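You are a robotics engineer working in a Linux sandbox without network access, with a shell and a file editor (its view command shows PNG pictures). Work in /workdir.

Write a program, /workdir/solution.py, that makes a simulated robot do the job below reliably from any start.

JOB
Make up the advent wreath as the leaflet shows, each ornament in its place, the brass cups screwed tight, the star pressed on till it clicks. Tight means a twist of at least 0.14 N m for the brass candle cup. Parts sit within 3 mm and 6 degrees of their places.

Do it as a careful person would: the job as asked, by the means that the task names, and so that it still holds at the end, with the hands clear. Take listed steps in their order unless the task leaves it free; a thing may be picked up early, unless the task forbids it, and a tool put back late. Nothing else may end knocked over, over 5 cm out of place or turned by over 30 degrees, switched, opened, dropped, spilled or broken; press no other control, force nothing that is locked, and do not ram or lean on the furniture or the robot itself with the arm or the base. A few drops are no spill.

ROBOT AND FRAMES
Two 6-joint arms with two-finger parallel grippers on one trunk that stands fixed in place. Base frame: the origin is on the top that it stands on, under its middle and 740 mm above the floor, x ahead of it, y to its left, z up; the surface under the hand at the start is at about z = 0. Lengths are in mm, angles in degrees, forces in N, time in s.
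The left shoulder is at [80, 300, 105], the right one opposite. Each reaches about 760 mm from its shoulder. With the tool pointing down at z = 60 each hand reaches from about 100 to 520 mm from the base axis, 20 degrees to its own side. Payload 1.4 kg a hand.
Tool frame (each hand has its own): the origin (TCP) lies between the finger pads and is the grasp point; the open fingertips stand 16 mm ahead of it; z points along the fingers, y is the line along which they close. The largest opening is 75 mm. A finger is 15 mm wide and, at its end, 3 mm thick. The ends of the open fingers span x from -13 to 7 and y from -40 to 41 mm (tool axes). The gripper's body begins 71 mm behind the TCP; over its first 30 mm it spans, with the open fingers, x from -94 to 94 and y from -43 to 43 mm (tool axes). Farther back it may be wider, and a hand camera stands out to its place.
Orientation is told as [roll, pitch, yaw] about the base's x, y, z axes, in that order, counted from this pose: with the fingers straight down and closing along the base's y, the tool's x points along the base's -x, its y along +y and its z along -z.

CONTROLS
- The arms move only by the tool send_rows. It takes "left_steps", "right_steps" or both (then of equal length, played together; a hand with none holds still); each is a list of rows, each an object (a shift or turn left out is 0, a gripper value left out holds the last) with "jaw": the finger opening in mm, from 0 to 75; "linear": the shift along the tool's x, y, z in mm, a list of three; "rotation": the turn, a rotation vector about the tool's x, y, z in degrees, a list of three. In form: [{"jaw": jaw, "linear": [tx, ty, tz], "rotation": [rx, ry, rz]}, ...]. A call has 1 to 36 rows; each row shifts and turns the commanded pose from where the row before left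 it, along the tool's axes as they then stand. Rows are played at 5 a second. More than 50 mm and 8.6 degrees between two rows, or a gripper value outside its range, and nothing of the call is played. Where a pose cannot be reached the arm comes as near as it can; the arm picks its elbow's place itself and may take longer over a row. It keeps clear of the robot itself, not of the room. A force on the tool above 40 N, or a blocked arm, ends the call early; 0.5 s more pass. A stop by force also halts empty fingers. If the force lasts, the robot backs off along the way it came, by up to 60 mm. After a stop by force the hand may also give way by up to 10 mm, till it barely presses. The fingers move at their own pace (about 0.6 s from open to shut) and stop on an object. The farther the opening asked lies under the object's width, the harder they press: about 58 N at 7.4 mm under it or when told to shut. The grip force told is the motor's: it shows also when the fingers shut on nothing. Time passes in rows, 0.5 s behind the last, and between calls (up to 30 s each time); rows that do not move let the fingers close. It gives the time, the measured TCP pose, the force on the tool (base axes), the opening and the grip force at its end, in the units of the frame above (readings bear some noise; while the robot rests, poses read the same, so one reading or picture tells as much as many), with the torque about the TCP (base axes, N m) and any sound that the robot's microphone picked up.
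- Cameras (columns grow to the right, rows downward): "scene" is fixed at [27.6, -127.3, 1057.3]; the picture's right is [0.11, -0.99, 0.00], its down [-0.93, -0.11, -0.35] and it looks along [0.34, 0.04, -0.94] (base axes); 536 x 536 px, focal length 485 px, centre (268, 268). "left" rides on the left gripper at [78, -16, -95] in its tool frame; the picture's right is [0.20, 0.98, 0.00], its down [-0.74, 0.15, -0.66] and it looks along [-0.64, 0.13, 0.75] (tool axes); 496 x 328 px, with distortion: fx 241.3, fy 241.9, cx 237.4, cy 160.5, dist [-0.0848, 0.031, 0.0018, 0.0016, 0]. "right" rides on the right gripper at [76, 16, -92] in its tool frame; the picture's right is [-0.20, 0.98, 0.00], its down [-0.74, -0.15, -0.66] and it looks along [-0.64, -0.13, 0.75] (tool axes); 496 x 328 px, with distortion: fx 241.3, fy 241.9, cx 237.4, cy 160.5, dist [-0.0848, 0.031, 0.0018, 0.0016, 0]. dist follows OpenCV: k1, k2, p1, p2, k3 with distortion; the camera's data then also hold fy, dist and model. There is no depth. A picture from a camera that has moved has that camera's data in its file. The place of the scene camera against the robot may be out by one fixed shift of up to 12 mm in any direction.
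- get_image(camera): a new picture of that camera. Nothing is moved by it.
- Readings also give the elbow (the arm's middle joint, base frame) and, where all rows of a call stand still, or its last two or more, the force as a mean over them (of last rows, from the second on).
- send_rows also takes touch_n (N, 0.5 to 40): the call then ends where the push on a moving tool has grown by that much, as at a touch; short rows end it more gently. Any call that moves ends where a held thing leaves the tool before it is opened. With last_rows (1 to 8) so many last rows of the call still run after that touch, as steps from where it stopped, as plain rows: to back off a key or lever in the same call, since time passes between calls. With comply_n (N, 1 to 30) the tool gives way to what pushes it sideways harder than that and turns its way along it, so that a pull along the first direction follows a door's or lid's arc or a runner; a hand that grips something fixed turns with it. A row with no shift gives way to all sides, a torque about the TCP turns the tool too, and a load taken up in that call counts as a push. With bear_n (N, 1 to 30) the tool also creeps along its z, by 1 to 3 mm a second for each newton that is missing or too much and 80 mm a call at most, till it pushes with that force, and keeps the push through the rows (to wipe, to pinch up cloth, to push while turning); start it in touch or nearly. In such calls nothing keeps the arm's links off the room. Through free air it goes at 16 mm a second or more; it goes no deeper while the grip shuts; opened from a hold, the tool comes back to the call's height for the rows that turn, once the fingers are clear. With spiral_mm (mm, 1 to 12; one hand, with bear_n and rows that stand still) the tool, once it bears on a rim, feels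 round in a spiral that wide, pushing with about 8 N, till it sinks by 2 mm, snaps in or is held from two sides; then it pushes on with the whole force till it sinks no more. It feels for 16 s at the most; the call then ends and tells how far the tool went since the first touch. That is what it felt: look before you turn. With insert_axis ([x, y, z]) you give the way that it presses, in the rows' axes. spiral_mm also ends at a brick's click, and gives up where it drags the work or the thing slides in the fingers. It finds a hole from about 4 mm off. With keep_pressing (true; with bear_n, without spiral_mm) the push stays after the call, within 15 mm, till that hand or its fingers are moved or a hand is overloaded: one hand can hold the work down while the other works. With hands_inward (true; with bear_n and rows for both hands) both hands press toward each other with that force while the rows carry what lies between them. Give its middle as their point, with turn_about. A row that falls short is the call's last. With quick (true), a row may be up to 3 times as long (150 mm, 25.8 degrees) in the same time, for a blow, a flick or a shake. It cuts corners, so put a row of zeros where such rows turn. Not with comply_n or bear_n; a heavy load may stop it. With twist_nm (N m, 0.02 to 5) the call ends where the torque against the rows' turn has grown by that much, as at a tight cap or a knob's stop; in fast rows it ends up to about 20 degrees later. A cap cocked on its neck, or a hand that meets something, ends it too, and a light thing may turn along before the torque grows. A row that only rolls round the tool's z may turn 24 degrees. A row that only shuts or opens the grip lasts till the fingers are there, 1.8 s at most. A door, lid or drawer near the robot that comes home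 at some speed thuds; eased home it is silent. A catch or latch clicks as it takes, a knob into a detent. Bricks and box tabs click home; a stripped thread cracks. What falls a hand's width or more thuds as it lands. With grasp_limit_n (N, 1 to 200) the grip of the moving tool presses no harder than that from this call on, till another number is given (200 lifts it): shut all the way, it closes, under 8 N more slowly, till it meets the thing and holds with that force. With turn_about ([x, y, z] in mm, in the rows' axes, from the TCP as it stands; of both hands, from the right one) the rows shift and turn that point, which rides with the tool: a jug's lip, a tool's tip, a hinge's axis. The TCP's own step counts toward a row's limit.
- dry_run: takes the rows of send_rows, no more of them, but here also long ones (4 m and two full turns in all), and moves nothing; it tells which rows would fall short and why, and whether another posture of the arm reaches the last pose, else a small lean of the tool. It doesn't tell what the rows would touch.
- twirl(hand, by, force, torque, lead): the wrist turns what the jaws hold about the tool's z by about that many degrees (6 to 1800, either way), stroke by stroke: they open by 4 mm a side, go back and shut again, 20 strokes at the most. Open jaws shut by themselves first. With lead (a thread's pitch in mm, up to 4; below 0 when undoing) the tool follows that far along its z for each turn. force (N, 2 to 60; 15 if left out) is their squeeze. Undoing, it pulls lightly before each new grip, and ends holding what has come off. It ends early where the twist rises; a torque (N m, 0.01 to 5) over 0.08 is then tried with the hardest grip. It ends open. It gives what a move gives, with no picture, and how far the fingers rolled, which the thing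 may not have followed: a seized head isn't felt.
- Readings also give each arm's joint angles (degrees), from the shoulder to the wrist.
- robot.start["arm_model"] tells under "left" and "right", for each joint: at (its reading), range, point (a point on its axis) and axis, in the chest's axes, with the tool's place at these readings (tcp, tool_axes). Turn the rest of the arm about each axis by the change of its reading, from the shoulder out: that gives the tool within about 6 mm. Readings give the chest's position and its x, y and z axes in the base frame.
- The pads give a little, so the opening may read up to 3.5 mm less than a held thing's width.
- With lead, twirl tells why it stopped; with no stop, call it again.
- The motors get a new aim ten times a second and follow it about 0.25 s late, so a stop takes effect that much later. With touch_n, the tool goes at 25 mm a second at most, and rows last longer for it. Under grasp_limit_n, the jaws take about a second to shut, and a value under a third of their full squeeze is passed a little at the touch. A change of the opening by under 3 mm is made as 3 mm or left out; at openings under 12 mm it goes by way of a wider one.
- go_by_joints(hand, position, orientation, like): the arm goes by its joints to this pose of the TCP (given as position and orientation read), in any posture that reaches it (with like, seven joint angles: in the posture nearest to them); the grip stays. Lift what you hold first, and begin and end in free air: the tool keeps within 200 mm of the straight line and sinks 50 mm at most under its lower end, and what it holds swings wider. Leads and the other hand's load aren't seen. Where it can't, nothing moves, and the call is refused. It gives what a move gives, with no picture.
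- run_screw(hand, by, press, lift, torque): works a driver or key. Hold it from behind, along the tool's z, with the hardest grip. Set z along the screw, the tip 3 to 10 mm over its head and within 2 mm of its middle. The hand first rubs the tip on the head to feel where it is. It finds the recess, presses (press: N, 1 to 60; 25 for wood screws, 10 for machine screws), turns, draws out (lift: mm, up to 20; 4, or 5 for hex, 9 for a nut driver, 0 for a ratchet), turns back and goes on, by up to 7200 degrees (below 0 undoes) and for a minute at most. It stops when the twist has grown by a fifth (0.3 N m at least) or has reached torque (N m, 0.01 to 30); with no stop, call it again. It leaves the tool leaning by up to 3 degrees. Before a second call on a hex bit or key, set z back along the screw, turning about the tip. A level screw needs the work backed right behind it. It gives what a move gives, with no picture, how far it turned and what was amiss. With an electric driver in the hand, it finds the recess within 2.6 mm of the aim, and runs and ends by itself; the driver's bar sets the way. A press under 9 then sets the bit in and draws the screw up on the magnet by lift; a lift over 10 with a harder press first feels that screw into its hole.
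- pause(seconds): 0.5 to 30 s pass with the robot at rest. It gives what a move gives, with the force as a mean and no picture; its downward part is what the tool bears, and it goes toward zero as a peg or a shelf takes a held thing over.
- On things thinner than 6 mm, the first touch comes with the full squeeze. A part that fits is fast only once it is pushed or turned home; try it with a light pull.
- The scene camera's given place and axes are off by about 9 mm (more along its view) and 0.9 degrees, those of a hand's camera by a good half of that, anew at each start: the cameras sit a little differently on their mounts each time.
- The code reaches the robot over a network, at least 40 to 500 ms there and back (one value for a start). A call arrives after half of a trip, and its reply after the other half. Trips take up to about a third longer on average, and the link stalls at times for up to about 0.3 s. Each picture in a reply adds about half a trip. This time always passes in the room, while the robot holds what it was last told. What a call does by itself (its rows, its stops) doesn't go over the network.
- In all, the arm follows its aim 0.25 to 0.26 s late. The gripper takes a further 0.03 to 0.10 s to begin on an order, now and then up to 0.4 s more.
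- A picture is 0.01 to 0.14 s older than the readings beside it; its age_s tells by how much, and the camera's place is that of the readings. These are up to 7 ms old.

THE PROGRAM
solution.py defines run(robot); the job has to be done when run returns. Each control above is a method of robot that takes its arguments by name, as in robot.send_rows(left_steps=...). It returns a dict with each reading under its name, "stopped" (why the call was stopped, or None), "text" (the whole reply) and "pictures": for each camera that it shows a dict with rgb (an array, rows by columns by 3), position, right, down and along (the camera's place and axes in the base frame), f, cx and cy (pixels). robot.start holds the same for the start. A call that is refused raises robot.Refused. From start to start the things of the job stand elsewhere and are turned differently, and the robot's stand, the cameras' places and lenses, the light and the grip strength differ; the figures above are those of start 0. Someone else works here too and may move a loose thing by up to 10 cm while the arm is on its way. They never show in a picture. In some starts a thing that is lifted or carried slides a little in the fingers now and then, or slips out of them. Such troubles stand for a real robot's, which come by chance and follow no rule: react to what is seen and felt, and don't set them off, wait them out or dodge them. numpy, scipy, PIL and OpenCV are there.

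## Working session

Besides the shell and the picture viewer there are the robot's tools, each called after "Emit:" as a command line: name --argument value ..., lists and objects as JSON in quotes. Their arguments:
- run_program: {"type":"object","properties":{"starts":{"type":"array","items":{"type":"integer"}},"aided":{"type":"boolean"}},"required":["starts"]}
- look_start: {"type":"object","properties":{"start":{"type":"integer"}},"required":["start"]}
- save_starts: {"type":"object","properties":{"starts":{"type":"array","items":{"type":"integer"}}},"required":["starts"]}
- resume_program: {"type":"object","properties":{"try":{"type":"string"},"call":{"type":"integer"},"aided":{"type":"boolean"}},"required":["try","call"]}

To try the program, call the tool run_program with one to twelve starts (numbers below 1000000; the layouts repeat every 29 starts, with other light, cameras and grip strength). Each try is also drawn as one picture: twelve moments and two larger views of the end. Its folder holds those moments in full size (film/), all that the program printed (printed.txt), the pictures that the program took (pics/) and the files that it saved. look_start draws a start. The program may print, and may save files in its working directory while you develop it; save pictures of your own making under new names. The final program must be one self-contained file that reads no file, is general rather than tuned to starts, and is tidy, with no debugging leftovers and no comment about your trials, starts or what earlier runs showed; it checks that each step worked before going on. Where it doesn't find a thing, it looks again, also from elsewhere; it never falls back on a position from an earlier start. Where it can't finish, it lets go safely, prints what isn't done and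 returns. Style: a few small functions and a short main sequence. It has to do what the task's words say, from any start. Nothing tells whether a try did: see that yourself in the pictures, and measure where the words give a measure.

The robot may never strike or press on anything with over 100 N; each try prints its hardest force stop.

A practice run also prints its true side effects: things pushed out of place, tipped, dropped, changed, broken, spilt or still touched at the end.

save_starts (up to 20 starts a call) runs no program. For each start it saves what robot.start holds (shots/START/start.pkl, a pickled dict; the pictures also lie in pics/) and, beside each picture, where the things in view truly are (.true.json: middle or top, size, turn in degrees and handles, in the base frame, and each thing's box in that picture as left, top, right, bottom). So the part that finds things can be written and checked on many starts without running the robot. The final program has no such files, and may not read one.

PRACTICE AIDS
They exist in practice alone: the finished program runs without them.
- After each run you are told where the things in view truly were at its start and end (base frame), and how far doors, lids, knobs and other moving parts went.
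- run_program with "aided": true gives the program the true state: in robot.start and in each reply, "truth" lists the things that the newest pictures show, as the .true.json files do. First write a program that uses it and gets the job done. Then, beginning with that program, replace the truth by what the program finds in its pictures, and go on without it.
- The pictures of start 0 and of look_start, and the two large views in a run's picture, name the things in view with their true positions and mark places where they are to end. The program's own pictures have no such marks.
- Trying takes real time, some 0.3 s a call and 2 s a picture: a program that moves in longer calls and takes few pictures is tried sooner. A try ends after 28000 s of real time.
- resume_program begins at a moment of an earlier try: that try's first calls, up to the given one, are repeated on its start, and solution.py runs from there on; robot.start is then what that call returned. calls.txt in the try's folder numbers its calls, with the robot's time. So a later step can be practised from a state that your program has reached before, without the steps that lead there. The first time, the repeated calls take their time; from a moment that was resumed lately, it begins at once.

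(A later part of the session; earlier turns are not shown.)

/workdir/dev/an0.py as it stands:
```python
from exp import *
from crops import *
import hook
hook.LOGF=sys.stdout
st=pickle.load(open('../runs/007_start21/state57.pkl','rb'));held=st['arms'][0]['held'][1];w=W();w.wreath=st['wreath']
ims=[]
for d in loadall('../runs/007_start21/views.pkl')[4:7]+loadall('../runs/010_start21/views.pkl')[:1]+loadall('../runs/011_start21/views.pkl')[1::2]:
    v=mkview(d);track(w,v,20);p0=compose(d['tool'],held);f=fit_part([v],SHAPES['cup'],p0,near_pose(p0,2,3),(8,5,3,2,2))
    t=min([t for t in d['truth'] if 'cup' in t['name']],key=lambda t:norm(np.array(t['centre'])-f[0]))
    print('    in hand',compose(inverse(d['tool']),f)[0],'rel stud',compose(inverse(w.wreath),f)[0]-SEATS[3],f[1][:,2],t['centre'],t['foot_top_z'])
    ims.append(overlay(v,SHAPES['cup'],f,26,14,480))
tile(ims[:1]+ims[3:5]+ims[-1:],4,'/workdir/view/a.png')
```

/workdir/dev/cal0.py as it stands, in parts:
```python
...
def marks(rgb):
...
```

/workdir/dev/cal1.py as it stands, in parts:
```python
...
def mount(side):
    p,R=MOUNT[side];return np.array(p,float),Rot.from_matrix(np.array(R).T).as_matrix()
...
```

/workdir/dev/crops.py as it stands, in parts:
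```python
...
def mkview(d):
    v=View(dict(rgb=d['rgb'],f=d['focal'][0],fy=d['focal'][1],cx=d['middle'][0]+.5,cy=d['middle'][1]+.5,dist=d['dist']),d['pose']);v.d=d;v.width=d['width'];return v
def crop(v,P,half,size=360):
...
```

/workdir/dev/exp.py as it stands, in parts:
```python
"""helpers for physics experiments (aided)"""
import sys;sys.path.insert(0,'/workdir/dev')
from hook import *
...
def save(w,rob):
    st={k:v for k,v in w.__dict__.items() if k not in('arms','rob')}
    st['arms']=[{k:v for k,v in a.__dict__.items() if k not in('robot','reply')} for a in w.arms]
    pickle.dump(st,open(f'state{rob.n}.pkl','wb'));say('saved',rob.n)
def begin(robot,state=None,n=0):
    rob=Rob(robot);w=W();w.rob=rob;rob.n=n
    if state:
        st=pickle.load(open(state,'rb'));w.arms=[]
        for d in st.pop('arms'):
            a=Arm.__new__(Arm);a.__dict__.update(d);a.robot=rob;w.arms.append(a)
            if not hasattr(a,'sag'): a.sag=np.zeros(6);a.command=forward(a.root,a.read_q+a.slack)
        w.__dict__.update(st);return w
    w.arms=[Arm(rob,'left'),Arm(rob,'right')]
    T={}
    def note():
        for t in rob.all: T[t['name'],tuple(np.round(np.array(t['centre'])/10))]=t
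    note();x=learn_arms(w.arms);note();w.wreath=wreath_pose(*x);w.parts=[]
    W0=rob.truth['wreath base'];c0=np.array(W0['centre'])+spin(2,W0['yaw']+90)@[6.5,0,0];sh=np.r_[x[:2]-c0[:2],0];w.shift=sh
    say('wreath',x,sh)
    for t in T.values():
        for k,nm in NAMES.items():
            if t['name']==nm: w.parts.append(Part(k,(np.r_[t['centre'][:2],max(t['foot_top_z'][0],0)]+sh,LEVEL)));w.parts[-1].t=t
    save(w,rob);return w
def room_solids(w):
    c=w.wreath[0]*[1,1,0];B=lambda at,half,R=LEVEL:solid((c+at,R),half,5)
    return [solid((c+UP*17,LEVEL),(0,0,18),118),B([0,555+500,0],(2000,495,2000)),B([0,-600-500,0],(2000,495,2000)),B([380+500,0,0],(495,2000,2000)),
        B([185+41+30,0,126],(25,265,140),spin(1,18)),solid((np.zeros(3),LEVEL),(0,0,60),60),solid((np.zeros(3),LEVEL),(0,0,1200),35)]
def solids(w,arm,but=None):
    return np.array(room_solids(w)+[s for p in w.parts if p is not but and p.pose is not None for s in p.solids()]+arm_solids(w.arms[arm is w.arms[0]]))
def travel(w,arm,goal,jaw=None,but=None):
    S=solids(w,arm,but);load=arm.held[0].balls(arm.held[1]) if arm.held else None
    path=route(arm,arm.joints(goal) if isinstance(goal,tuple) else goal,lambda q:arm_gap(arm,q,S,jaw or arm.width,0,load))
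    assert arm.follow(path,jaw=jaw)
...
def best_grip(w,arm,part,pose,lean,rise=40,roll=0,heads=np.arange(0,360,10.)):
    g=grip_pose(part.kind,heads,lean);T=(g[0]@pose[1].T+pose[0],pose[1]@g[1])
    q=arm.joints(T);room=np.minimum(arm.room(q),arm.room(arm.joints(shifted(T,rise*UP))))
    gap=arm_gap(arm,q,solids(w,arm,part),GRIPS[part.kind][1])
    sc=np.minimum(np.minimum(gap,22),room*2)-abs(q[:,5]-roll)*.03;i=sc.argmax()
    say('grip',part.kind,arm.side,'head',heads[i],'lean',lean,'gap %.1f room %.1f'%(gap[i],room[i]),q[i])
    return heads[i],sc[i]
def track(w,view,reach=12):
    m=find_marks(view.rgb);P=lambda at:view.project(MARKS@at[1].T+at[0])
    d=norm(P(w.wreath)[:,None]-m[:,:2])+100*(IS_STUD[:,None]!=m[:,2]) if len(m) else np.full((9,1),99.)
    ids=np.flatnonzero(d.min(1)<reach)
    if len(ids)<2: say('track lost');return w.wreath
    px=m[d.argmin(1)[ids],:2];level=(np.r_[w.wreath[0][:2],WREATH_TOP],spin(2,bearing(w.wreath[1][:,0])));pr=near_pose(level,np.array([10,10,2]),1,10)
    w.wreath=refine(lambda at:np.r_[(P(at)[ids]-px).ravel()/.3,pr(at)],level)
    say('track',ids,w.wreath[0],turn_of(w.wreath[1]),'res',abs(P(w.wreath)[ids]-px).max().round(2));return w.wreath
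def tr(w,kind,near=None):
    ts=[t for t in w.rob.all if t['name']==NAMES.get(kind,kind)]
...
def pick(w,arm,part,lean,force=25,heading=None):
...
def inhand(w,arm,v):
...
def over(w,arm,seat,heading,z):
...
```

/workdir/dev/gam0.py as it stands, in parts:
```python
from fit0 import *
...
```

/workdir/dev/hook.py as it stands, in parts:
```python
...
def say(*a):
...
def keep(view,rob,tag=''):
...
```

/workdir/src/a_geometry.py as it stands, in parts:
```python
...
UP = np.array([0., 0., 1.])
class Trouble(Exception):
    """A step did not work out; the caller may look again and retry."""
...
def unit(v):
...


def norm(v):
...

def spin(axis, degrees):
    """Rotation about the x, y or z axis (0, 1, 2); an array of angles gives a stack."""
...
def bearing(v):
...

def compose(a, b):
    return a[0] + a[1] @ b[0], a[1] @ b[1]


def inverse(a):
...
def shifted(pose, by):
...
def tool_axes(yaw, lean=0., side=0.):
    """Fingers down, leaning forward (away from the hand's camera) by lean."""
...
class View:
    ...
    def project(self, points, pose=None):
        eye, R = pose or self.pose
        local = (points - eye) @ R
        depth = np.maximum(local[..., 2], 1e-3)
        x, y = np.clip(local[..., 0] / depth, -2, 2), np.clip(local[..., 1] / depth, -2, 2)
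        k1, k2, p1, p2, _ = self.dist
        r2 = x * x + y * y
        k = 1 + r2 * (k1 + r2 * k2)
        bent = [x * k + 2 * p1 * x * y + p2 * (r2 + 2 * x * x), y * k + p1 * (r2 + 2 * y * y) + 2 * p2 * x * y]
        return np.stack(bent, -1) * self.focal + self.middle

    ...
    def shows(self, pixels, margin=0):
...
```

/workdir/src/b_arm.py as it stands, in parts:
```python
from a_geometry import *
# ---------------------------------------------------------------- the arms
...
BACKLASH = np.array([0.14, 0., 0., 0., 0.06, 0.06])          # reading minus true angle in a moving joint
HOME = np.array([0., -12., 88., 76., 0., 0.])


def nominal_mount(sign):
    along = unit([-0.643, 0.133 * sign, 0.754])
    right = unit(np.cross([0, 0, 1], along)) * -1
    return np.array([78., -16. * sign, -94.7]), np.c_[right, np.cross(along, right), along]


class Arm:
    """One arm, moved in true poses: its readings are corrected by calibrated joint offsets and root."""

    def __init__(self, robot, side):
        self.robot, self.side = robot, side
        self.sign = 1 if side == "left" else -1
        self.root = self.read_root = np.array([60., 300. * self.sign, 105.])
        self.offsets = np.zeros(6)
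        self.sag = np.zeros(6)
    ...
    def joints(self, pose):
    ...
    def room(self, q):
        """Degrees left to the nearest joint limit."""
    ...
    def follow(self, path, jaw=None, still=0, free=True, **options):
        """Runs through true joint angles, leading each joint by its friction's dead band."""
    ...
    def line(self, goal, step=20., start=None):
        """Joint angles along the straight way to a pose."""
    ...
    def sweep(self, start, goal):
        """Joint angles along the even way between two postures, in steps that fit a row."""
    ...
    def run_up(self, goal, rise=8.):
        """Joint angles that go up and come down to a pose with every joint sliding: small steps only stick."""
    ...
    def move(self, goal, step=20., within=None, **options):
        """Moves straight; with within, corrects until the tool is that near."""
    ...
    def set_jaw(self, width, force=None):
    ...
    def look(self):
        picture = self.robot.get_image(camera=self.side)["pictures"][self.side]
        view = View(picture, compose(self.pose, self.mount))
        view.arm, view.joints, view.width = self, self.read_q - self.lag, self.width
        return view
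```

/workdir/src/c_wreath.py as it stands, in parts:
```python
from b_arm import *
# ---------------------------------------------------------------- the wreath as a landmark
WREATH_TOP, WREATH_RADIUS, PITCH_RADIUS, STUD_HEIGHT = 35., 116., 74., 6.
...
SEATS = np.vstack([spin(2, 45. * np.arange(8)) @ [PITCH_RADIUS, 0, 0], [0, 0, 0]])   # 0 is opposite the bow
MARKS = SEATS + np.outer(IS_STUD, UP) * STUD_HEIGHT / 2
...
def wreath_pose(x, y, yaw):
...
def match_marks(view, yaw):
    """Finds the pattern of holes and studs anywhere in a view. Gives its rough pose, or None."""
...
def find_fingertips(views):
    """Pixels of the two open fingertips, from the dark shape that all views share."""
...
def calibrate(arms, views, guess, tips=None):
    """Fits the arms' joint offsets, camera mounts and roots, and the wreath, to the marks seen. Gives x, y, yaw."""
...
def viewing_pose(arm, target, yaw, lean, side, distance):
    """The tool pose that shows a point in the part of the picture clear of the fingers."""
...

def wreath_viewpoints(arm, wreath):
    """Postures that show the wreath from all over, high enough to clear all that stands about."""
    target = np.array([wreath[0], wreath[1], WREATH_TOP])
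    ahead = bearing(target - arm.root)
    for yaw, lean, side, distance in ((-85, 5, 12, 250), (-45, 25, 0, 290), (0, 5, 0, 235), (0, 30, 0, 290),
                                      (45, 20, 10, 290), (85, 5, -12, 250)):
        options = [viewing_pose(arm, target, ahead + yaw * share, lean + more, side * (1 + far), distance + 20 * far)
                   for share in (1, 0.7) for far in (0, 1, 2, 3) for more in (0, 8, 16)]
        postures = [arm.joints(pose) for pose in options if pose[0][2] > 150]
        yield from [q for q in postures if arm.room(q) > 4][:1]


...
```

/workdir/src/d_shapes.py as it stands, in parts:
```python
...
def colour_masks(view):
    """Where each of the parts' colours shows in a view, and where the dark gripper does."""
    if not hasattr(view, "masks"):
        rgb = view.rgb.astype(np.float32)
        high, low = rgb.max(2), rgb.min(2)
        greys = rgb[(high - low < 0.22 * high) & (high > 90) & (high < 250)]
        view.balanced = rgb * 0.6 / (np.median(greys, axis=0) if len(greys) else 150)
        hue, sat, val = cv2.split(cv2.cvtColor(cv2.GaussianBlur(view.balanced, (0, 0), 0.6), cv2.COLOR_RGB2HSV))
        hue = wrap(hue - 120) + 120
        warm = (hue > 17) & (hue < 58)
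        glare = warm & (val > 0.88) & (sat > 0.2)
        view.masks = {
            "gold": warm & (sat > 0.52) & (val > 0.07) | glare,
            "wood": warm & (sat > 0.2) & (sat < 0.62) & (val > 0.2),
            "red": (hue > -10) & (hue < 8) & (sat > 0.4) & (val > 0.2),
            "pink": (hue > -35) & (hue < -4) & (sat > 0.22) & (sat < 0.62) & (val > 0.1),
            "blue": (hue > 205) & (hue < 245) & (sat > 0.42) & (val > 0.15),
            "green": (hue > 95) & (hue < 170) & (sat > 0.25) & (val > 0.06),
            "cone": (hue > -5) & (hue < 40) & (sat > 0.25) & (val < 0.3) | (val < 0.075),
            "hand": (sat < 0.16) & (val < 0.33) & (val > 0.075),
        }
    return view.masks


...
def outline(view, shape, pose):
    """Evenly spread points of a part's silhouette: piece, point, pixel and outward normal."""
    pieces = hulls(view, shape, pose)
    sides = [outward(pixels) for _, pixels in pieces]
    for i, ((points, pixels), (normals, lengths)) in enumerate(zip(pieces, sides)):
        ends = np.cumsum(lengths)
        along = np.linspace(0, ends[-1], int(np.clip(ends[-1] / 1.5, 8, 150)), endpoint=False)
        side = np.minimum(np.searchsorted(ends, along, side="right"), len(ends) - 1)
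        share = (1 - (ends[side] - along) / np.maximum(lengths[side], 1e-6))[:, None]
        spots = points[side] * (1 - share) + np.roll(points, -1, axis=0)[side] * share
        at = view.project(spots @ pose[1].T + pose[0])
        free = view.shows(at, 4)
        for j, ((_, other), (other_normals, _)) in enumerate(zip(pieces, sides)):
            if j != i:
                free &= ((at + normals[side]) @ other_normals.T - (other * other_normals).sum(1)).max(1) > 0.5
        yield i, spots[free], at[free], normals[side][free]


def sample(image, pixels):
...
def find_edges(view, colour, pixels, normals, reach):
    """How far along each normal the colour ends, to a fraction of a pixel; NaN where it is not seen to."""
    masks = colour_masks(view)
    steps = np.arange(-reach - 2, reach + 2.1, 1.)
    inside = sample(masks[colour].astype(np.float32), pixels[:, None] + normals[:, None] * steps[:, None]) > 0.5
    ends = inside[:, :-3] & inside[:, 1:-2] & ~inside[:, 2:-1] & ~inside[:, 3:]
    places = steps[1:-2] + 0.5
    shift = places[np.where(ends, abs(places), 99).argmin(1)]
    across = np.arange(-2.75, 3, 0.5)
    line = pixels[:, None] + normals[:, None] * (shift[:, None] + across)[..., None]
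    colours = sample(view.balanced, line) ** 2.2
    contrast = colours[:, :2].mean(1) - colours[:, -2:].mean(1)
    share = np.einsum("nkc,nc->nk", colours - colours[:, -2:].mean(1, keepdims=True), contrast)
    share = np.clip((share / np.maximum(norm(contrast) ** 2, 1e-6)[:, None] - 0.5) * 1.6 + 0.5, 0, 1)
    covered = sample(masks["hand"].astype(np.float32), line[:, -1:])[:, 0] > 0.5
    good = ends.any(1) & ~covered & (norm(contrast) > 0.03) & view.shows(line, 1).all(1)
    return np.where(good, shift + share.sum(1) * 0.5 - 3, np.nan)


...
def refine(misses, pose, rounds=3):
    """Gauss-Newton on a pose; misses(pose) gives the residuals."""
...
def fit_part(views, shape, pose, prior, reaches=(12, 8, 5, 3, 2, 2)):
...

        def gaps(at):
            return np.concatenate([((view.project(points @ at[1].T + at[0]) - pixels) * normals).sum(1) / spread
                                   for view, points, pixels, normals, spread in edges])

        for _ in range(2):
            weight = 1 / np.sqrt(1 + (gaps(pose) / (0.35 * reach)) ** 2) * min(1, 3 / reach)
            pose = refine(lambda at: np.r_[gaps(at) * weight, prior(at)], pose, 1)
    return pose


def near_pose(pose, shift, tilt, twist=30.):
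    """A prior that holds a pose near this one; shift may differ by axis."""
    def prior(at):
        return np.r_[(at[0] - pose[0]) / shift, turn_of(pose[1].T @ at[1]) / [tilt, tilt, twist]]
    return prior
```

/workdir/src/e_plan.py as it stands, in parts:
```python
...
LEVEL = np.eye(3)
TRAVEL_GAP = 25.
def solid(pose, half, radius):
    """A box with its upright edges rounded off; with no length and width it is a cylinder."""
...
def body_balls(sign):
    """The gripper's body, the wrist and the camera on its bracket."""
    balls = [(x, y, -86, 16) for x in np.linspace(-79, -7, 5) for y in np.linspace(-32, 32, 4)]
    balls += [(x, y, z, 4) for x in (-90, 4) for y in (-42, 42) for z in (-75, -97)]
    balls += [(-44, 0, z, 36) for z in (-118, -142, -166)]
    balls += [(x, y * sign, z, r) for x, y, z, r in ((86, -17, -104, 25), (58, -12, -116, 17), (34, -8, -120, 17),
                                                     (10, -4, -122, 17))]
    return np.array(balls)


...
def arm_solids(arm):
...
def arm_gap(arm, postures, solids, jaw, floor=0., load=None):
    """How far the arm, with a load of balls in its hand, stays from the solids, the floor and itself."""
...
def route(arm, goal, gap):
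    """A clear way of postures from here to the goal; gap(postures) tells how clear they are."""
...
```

View /workdir/view/a.png

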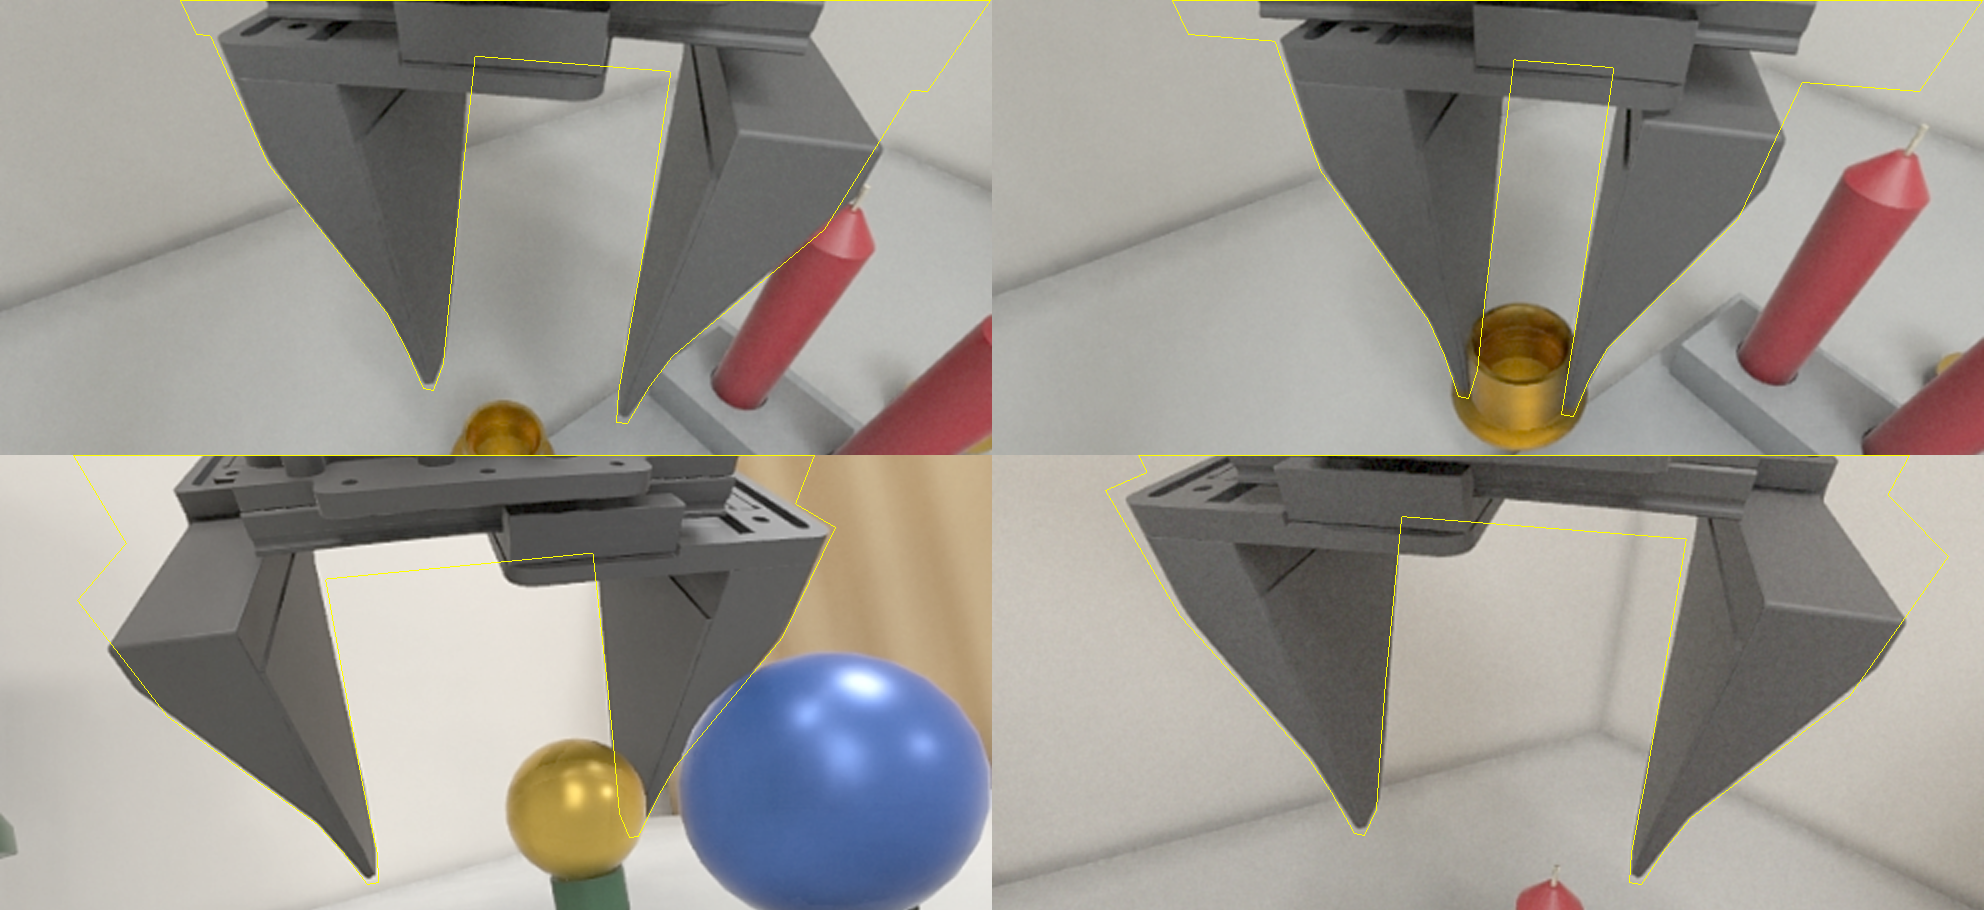

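```bash
cd /workdir; python - <<'E'
s=open('src/b_arm.py').read()
s=s.replace('''def nominal_mount''','''FINGER = np.array([(16.5, -3, 3), (-1, -16, 5), (-13, -25.5, 7.5), (-49, -55, 23), (-71, -76, 24)])   # z, front x, thickness


def nominal_mount''',1).replace("76., 0., 0.])\n\n\nFINGER","76., 0., 0.])\nFINGER")
s=s.replace('''        view.arm, view.joints, view.width = self, self.read_q - self.lag, self.width
        return view
''','''        view.arm, view.joints, view.covered = self, self.read_q - self.lag, hand_mask(view, self.mount, self.width)
        view.width = self.width  #DEV
        return view
''')
s=s.replace('''class Arm:''','''def hand_mask(view, mount, jaw):
    """Where the gripper covers its own camera's picture."""
    pieces = [list(itertools.product((-94, 8), (-50, 50), (-63, -90)))]
    pieces += [[(x, side * (jaw / 2 + y), z) for z, front, thick in ends for x in (front, 6.5) for y in (0, thick)]
               for side in (-1, 1) for ends in zip(FINGER, FINGER[1:])]
    mask = np.zeros(view.rgb.shape[:2], np.uint8)
    for corners in pieces:
        cv2.fillConvexPoly(mask, cv2.convexHull(view.project(np.array(corners), mount).round().astype(np.int32)), 1)
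    return cv2.dilate(mask, np.ones((3, 3)))


class Arm:''')
open('src/b_arm.py','w').write(s)
s=open('src/a_geometry.py').read()
s+='''
    def sees(self, pixels, margin=0):
        """Which pixels lie in the picture and are not covered by the gripper."""
        column, row = np.moveaxis(np.clip(pixels.round().astype(int), 0, np.array(self.rgb.shape[1::-1]) - 1), -1, 0)
        return self.shows(pixels, margin) & (self.covered[row, column] == 0)
'''
s=s.replace("local = (points - eye) @ R\n","local = (points - eye[..., None, :]) @ R if eye.ndim > 1 else (points - eye) @ R\n")
s=s.replace('''def compose(a, b):
    return a[0] + a[1] @ b[0], a[1] @ b[1]''','''def compose(a, b):
    return a[0] + (a[1] @ np.asarray(b[0])[..., None])[..., 0], a[1] @ b[1]''')
open('src/a_geometry.py','w').write(s)
s=open('src/d_shapes.py').read()
s=s.replace('''    covered = sample(masks["hand"].astype(np.float32), line[:, -1:])[:, 0] > 0.5
    good = ends.any(1) & ~covered & (norm(contrast) > 0.03) & view.shows(line, 1).all(1)
    return np.where(good, shift + share.sum(1) * 0.5 - 3, np.nan)''','''    good = ends.any(1) & (norm(contrast) > 0.015) & view.sees(line[:, 2:-2], 1).all(1)
    return np.where(good, shift + share.sum(1) * 0.5 - 2.75, np.nan)''').replace('''            "hand": (sat < 0.16) & (val < 0.33) & (val > 0.075),
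''','').replace("free = view.shows(at, 4)","free = view.sees(at, 4)").replace(", and where the dark gripper does","")
old=s[s.index("        def gaps(at):"):s.index("def near_pose")]
s=s.replace(old,'''        def gaps(at):
            return [((view.project(points @ at[1].T + at[0]) - pixels) * normals).sum(1)
                    for view, points, pixels, normals, _ in edges]

        for _ in range(2):
            weights = [min(1, 3 / reach) / np.hypot(edge[4], gap * 2 / reach) for edge, gap in zip(edges, gaps(pose))]
            pose = refine(lambda at: np.concatenate([*map(without_bloom, gaps(at), weights), prior(at)]), pose, 1)
    return pose


def without_bloom(gaps, weights, bloom=0.25):
    """Weighted gaps, less the share that an outline seen a little too fat or thin accounts for."""
    total = weights @ weights + 1e-9
    return weights * (gaps - (1 - 1 / np.sqrt(1 + total * bloom ** 2)) * (weights ** 2 @ gaps) / total)


''')
open('src/d_shapes.py','w').write(s)
s=open('src/c_wreath.py').read()
a=s.index('def wreath_viewpoints')
open('src/c_wreath.py','w').write(s[:a].rstrip()+'\n')
s=open('src/e_plan.py').read()
s=s.replace("balls = [(x, y, -86, 16)","balls = [(x, y, -81, 16)").replace("for z in (-75, -97)]","for z in (-72, -97)]")
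s+='''

def room_solids(wreath):
    """The wreath's base and what stands round the work place, which is laid out about the wreath."""
    middle = wreath[0] * [1, 1, 0]
    boxes = (([0, 1050, 0], (2000, 490, 2000), LEVEL), ([0, -1100, 0], (2000, 495, 2000), LEVEL),
             ([880, 0, 0], (495, 2000, 2000), LEVEL), ([256, 0, 126], (25, 265, 140), spin(1, 18)))
    return [solid((middle + 17 * UP, LEVEL), (0, 0, 18), WREATH_RADIUS + 2), solid((0 * UP, LEVEL), (0, 0, 60), 60),
            solid((0 * UP, LEVEL), (0, 0, 1200), 35)] + [solid((middle + at, R), half, 5) for at, half, R in boxes]


def wreath_viewpoints(arm, view, wreath, gap, count=9):
    """Postures as unlike each other as can be, each of which shows most of the wreath's marks."""
    chance = np.random.default_rng(0)
    yaw, lean, side, x, y, z = chance.uniform([-100, -5, -25, -140, -140, 150], [100, 50, 25, 140, 140, 300], (6000, 6)).T
    tools = wreath[0] * [1, 1, 0] + np.c_[x, y, z], tool_axes(bearing(wreath[0] - arm.root) + yaw, lean, side)
    postures = arm.joints(tools)
    shown = view.sees(view.project(MARKS @ wreath[1].T + wreath[0], compose(tools, arm.mount)), 12).sum(1)
    cameras = compose(tools, arm.mount)[0] - wreath[0]
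    postures = postures[(shown >= 8) & (arm.room(postures) > 5) & (norm(cameras) < 370) & (unit(cameras)[:, 2] > 0.65)][:250]
    postures = postures[gap(postures) > TRAVEL_GAP]
    chosen = [arm.q]
    for _ in range(count):
        chosen.append(postures[norm((postures[:, None] - chosen) * [3, 2, 1.5, 0.7, 1, 0.6]).min(1).argmax()])
    return sorted(chosen[1:], key=lambda q: q[5])


def learn_arms(arms):
    """Finds the wreath and calibrates both arms on it. Gives its x, y and yaw."""
    wreath, views = np.array([320., 0., 0.]), []
    for arm in arms:
        arm.follow(np.vstack([up := arm.line((arm.pose[0] + 70 * UP, tool_axes(0, 20))), arm.sweep(up[-1], HOME)]), jaw=75)
    for arm, other in (arms, arms[::-1]):
        for target in ([wreath[0], wreath[1]], [300, 110 * arm.sign], [300, -110 * arm.sign], [420, 0], [200, 0]):
            target = np.r_[target, WREATH_TOP]
            arm.follow(arm.sweep(arm.q, arm.joints(viewing_pose(arm, target, bearing(target - arm.root), 22, 0, 340))))
            view = arm.look()
            found = match_marks(view, wreath[2])
            if found:
                break
        else:
            raise Trouble("the wreath is not to be seen")
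        own = [view]
        wreath = calibrate([arm], own, found)
        unseen = solid((np.array([600., 0, 0]), LEVEL), (480, 900, 122), 5)
        solids = np.array(room_solids(wreath_pose(*wreath)) + arm_solids(other) + [unseen])
        gap = lambda q: arm_gap(arm, q, solids, 75)
        for q in wreath_viewpoints(arm, view, wreath_pose(*wreath), gap):
            arm.follow(route(arm, q, gap), still=1)
            view = arm.look()
            if match_marks(view, wreath[2]):
                own.append(view)
        arm.follow(route(arm, HOME, gap))
        views += own
    wreath = calibrate(arms, views, wreath)
    tips = {arm: find_fingertips([view for view in views if view.arm is arm]) for arm in arms}
    learn_arms.views = views  #DEV
    return calibrate(arms, views, wreath, tips)
'''
open('src/e_plan.py','w').write(s)
s=open('dev/crops.py').read()
s=s.replace("v.width=d['width'];return v","v.width=d['width'];v.covered=hand_mask(v,d['mount'],d['width']);return v").replace("from a_geometry import *","from b_arm import *")
open('dev/crops.py','w').write(s)
s=open('dev/exp.py').read()
a=s.index('def room_solids');b=s.index('def solids(w')
s=s[:a]+s[b:];s=s.replace("room_solids(w)","room_solids(w.wreath)").replace("[6.5,0,0]","[8,0,0]").replace("say('wreath',x,sh)","say('wreath',x,sh,calibrate.rms,len(learn_arms.views))\n    for v in learn_arms.views: keep(v,rob,'learn')\n    for a in w.arms: say(a.offsets,a.mount[0]-nominal_mount(a.sign)[0],a.root-a.read_root)")
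open('dev/exp.py','w').write(s)
E
cat > solution.py <<'E'
import sys;sys.path.insert(0,'/workdir/dev')
from exp import *
def run(robot):
    w=begin(robot);L,R=w.arms;rob=w.rob
    cups=[p for p in w.parts if p.kind=='cup']
    c=max(cups,key=lambda p:best_grip(w,L,p,p.pose,0)[1])
    pick(w,L,c,0)
    seat=3;h,_=best_grip(w,L,c,compose(w.wreath,(SEATS[seat],LEVEL)),0,roll=-80)
    def foot(): return compose(inverse(w.wreath),compose(L.pose,L.held[1]))[0]-SEATS[seat]
    def rep(tag):
        v=look(w,L,tag);r=L.reply;say(tag,'foot',foot(),'f',r['left_ft_force'],r['left_ft_torque'],'w',L.width,'roll %.0f'%L.q[5],tr(w,'cup',L.pose[0]),tr(w,'wreath base')['centre'],tr(w,'wreath base')['yaw'],r['stopped'],[ (k,x) for k,x in r.items() if 'sound' in k or 'hear' in k]);return v
    travel(w,L,over(w,L,seat,h,40));v=look(w,L,'over');track(w,v);inhand(w,L,v)
    L.move(over(w,L,seat,h,12));v=look(w,L,'over');track(w,v);inhand(w,L,v);w.h=h;save(w,rob)
    for k in range(5):
        L.follow(L.run_up(over(w,L,seat,h,-3),18),free=False);v=rep('down');track(w,v);inhand(w,L,v);say(foot())
        if foot()[2]<4.3:break
    else: return
    save(w,rob)
    off=np.r_[foot()[:2],0]
    for k in range(4):
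        L.follow([L.joints(shifted(over(w,L,seat,a,-3),off)) for a in np.linspace(h,h-45,9)[1:]],free=False);h-=45;rep('turned')
    w.h=h;save(w,rob)
    L.set_jaw(36);rep('open')
E
cd dev; python gam0.py; python an0.py | grep "in hand"
```

```text
    in hand [ 0.17  0.07 26.22] rel stud [ 0.82  2.14 41.23] [-0.03  0.01  1.  ] [252.0, 97.0, 89.0] [73.0, 104.0]
    in hand [-0.24  0.12 26.38] rel stud [-0.75  0.74 16.12] [-0.05  0.04  1.  ] [250.0, 96.0, 64.0] [48.0, 79.0]
    in hand [-0.26  0.16 26.54] rel stud [-2.17  3.31  8.39] [-0.04  0.01  1.  ] [249.0, 98.0, 56.0] [41.0, 71.0]
    in hand [-0.45  0.24 26.07] rel stud [1.39 2.75 8.53] [-0.06  0.02  1.  ] [252.0, 98.0, 56.0] [41.0, 72.0]
    in hand [-0.42  0.52 26.42] rel stud [ 0.75 -1.86  7.77] [ 0.   -0.07  1.  ] [253.0, 92.0, 56.0] [41.0, 71.0]
    in hand [-0.39  0.67 26.45] rel stud [3.09 1.29 6.64] [ 0.02 -0.07  1.  ] [254.0, 95.0, 56.0] [41.0, 71.0]
    in hand [-0.47  0.75 26.4 ] rel stud [3.71 1.97 6.39] [ 0.02 -0.08  1.  ] [255.0, 96.0, 56.0] [41.0, 72.0]
    in hand [-0.38  0.55 26.22] rel stud [2.89 0.67 7.02] [ 0.01 -0.06  1.  ] [254.0, 94.0, 56.0] [41.0, 71.0]
    in hand [-0.44  0.59 26.11] rel stud [ 3.24 -0.99  7.63] [ 0.01 -0.07  1.  ] [255.0, 93.0, 56.0] [41.0, 71.0]Traceback (most recent call last):
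  File "/workdir/dev/gam0.py", line 7, in <module>
    GAMMA[0]=g;pose=(p,np.eye(3));sh=SHAPES[kind];f=fit_part(vs,sh,pose,near_pose(pose,10,1),(25,20,14,10,8,5,3,2,2))
    ^^^^^
NameError: name 'GAMMA' is not defined
```

Emit:
run_program --starts '[21]' --aided true

```text
start 21: the program ran to its end; ended at 95 s after 67 calls; force stops 0; side effects: wreath cup0 is still touched; picture: runs/013_start21/film.png
truly, at the start (base frame, mm): wreath base middle [295.0, 43.0, 21.0], turned -90.0 degrees; red advent candle middle [355.0, 385.0, 58.0], turned -90.0 degrees; red advent candle middle [355.0, 335.0, 58.0], turned -90.0 degrees; red advent candle middle [355.0, 285.0, 58.0], turned -90.0 degrees; red advent candle middle [355.0, 235.0, 58.0], turned -90.0 degrees; pink rose pick middle [268.0, -260.0, 33.0], turned -92.0 degrees; gold bauble pick middle [473.0, -294.0, 28.0], turned 161.0 degrees; pine cone pick middle [335.0, -402.0, 31.0], turned 93.0 degrees; blue bauble pick middle [419.0, -282.0, 28.0], turned -17.0 degrees; tall wooden fir middle [445.0, -196.0, 57.0], turned -70.0 degrees; brass candle cup middle [264.0, 418.0, 23.0], turned -171.0 degrees; brass candle cup middle [179.0, 294.0, 15.0], turned 17.0 degrees; brass candle cup middle [191.0, 412.0, 15.0], turned -9.0 degrees; brass candle cup middle [434.0, 321.0, 15.0], turned -19.0 degrees; tree star middle [441.0, -125.0, 6.0], turned -88.0 degrees; candle board middle [315.0, 310.0, 13.0], turned -90.0 degrees
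truly, at the end (base frame, mm): wreath base middle [295.0, 43.0, 21.0], turned -90.0 degrees; red advent candle middle [355.0, 385.0, 58.0], turned -90.0 degrees; red advent candle middle [355.0, 335.0, 58.0], turned -90.0 degrees; red advent candle middle [355.0, 285.0, 58.0], turned -90.0 degrees; red advent candle middle [355.0, 235.0, 58.0], turned -90.0 degrees; pink rose pick middle [268.0, -260.0, 33.0], turned -92.0 degrees; gold bauble pick middle [473.0, -294.0, 28.0], turned 161.0 degrees; pine cone pick middle [335.0, -402.0, 31.0], turned 93.0 degrees; blue bauble pick middle [419.0, -282.0, 28.0], turned -17.0 degrees; tall wooden fir middle [445.0, -196.0, 57.0], turned -70.0 degrees; brass candle cup middle [252.0, 95.0, 53.0], turned -175.0 degrees; brass candle cup middle [179.0, 294.0, 15.0], turned 17.0 degrees; brass candle cup middle [191.0, 412.0, 15.0], turned -9.0 degrees; brass candle cup middle [434.0, 321.0, 15.0], turned -19.0 degrees; tree star middle [441.0, -125.0, 6.0], turned -88.0 degrees; candle board middle [315.0, 310.0, 13.0], turned -90.0 degrees
```

```bash
cd /workdir/dev; cat ../runs/013_start21/dev.txt | cut -c1-300
```

```text
wreath [301.38  42.41   0.  ] [-1.62 -0.59  0.  ] 0.7930515145661485 20
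[-0.23  0.34  0.1   0.59 -0.13 -1.7 ] [-2.34  3.52  0.96] [-2.22  1.92  1.35]
[-0.85  0.76 -0.67  3.08 -1.53 -0.08] [ 4.02 -3.28 -7.54] [ 2.22 -1.92 -2.74]
saved 44
grip cup left head 40.0 lean 0 gap 24.4 room 24.2 [ 31.07   4.81 120.13  55.06  -0.    -8.93]
grip cup left head 40.0 lean 0 gap 23.9 room 19.9 [  7.15 -23.73 145.44  58.29  -0.   -32.85]
grip cup left head 0.0 lean 0 gap 23.9 room 24.5 [ 32.09 -10.31 136.39  53.92  -0.    32.09]
grip cup left head 60.0 lean 0 gap 23.9 room 18.3 [  8.01  30.91  87.2   61.88  -0.   -51.99]
grip cup left head 40.0 lean 0 gap 24.4 room 24.2 [ 31.07   4.81 120.13  55.06  -0.    -8.93]
fit1 [-4.8   2.24  2.03] [1.1  0.44 1.11]
fit2 [-4.39  2.6   0.57] [ 1.09  0.53 -0.27]
width 25.5
inhand [-1.14  0.29 26.22] [-0.04 -0.01 -1.  ] moved [ 1.57  0.88 -1.49] tilt 2.5 foot [255.89 419.61  44.34] {'centre': [263.0, 420.0, 57.0], 'yaw': -175.0, 'tilt': 1, 'foot_top_z': [41.0, 72.0]}
grip cup left head 40.0 lean 0 gap 13.9 room 17.9 [-38.69   5.06 113.41  61.54  -0.   -78.69]
track [0 1 3 7 8] [298.3   42.    34.74] [ 0.32  0.49 -0.28] res 0.22
inhand [-0.98  0.34 25.65] [-0.02 -0.02 -1.  ] moved [ 0.16  0.04 -0.57] tilt 1.1 foot [247.96  95.24  73.88] {'centre': [254.0, 96.0, 86.0], 'yaw': -176.0, 'tilt': 1, 'foot_top_z': [71.0, 102.0]}
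track [0 1 4 8] [298.33  42.49  34.5 ] [ 0.45  0.44 -0.15] res 0.25
inhand [-1.64  0.58 25.51] [ 0.03 -0.03 -1.  ] moved [-0.66  0.25 -0.14] tilt 3.2 foot [246.42  95.87  46.45] {'centre': [252.0, 96.0, 59.0], 'yaw': -176.0, 'tilt': 0, 'foot_top_z': [44.0, 74.0]}
saved 57
down foot [-0.54  0.32  7.55] f [2.2, 0.2, 11.8] [0.17, 0.03, 0.01] w 25.5 roll -78 {'centre': [253.0, 97.0, 56.0], 'yaw': -176.0, 'tilt': 3, 'foot_top_z': [40.0, 72.0]} [295.0, 43.0, 21.0] -90.0 None []
track [0 1 4 8] [297.16  40.94  34.  ] [ 0.55  0.4  -0.44] res 0.17
inhand [-1.99  0.53 25.21] [ 0.05 -0.03 -1.  ] moved [-0.35 -0.06 -0.3 ] tilt 1.4 foot [245.97  95.41  43.17] {'centre': [253.0, 97.0, 56.0], 'yaw': -176.0, 'tilt': 3, 'foot_top_z': [40.0, 72.0]}
[0.66 1.83 8.29]
down foot [-0.63 -0.27  5.59] f [1.3, 0.8, 9.8] [0.24, 0.16, -0.01] w 25.6 roll -78 {'centre': [252.0, 95.0, 53.0], 'yaw': -175.0, 'tilt': 0, 'foot_top_z': [38.0, 68.0]} [295.0, 43.0, 21.0] -90.0 None []
track [0 1 4 8] [296.85  41.08  33.97] [ 0.47  0.44 -0.52] res 0.2
inhand [-2.12  0.56 25.3 ] [ 0.05 -0.03 -1.  ] moved [-0.13  0.04  0.09] tilt 0.7 foot [244.72  93.45  40.36] {'centre': [252.0, 95.0, 53.0], 'yaw': -175.0, 'tilt': 0, 'foot_top_z': [38.0, 68.0]}
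[-0.32 -0.38  5.56]
down foot [-0.45  0.03  5.96] f [3.3, -1.0, 9.5] [0.28, 0.02, -0.01] w 25.5 roll -78 {'centre': [252.0, 95.0, 53.0], 'yaw': -175.0, 'tilt': 1, 'foot_top_z': [38.0, 69.0]} [295.0, 43.0, 21.0] -90.0 None []
track [0 1 4 8] [297.    41.28  33.99] [ 0.62  0.43 -0.45] res 0.15
inhand [-2.37  0.4  25.49] [ 0.06 -0.03 -1.  ] moved [-0.24 -0.17  0.19] tilt 0.9 foot [244.88  93.88  40.57] {'centre': [252.0, 95.0, 53.0], 'yaw': -175.0, 'tilt': 1, 'foot_top_z': [38.0, 69.0]}
[-0.24 -0.07  5.61]
down foot [-0.3  -0.49  5.42] f [4.7, -1.5, 9.8] [0.39, 0.27, -0.1] w 25.6 roll -77 {'centre': [252.0, 95.0, 53.0], 'yaw': -175.0, 'tilt': 0, 'foot_top_z': [38.0, 68.0]} [295.0, 43.0, 21.0] -90.0 None []
track [0 1 4 8] [296.92  41.16  34.1 ] [ 0.61  0.37 -0.52] res 0.23
inhand [-2.34  0.54 25.52] [ 0.06 -0.03 -1.  ] moved [0.03 0.14 0.03] tilt 0.6 foot [244.7   93.55  40.34] {'centre': [252.0, 95.0, 53.0], 'yaw': -175.0, 'tilt': 0, 'foot_top_z': [38.0, 68.0]}
[-0.4  -0.35  5.34]
down foot [-0.28 -0.38  5.57] f [3.8, -0.8, 9.2] [0.26, 0.04, -0.04] w 25.5 roll -77 {'centre': [252.0, 95.0, 53.0], 'yaw': -175.0, 'tilt': 1, 'foot_top_z': [38.0, 69.0]} [295.0, 43.0, 21.0] -90.0 None []
track [0 1 4 8] [296.93  41.28  33.98] [ 0.64  0.41 -0.46] res 0.22
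inhand [-2.45  0.39 25.55] [ 0.07 -0.02 -1.  ] moved [-0.11 -0.15  0.04] tilt 0.7 foot [245.01  93.47  40.52] {'centre': [252.0, 95.0, 53.0], 'yaw': -175.0, 'tilt': 1, 'foot_top_z': [38.0, 69.0]}
[-0.06 -0.49  5.58]
```

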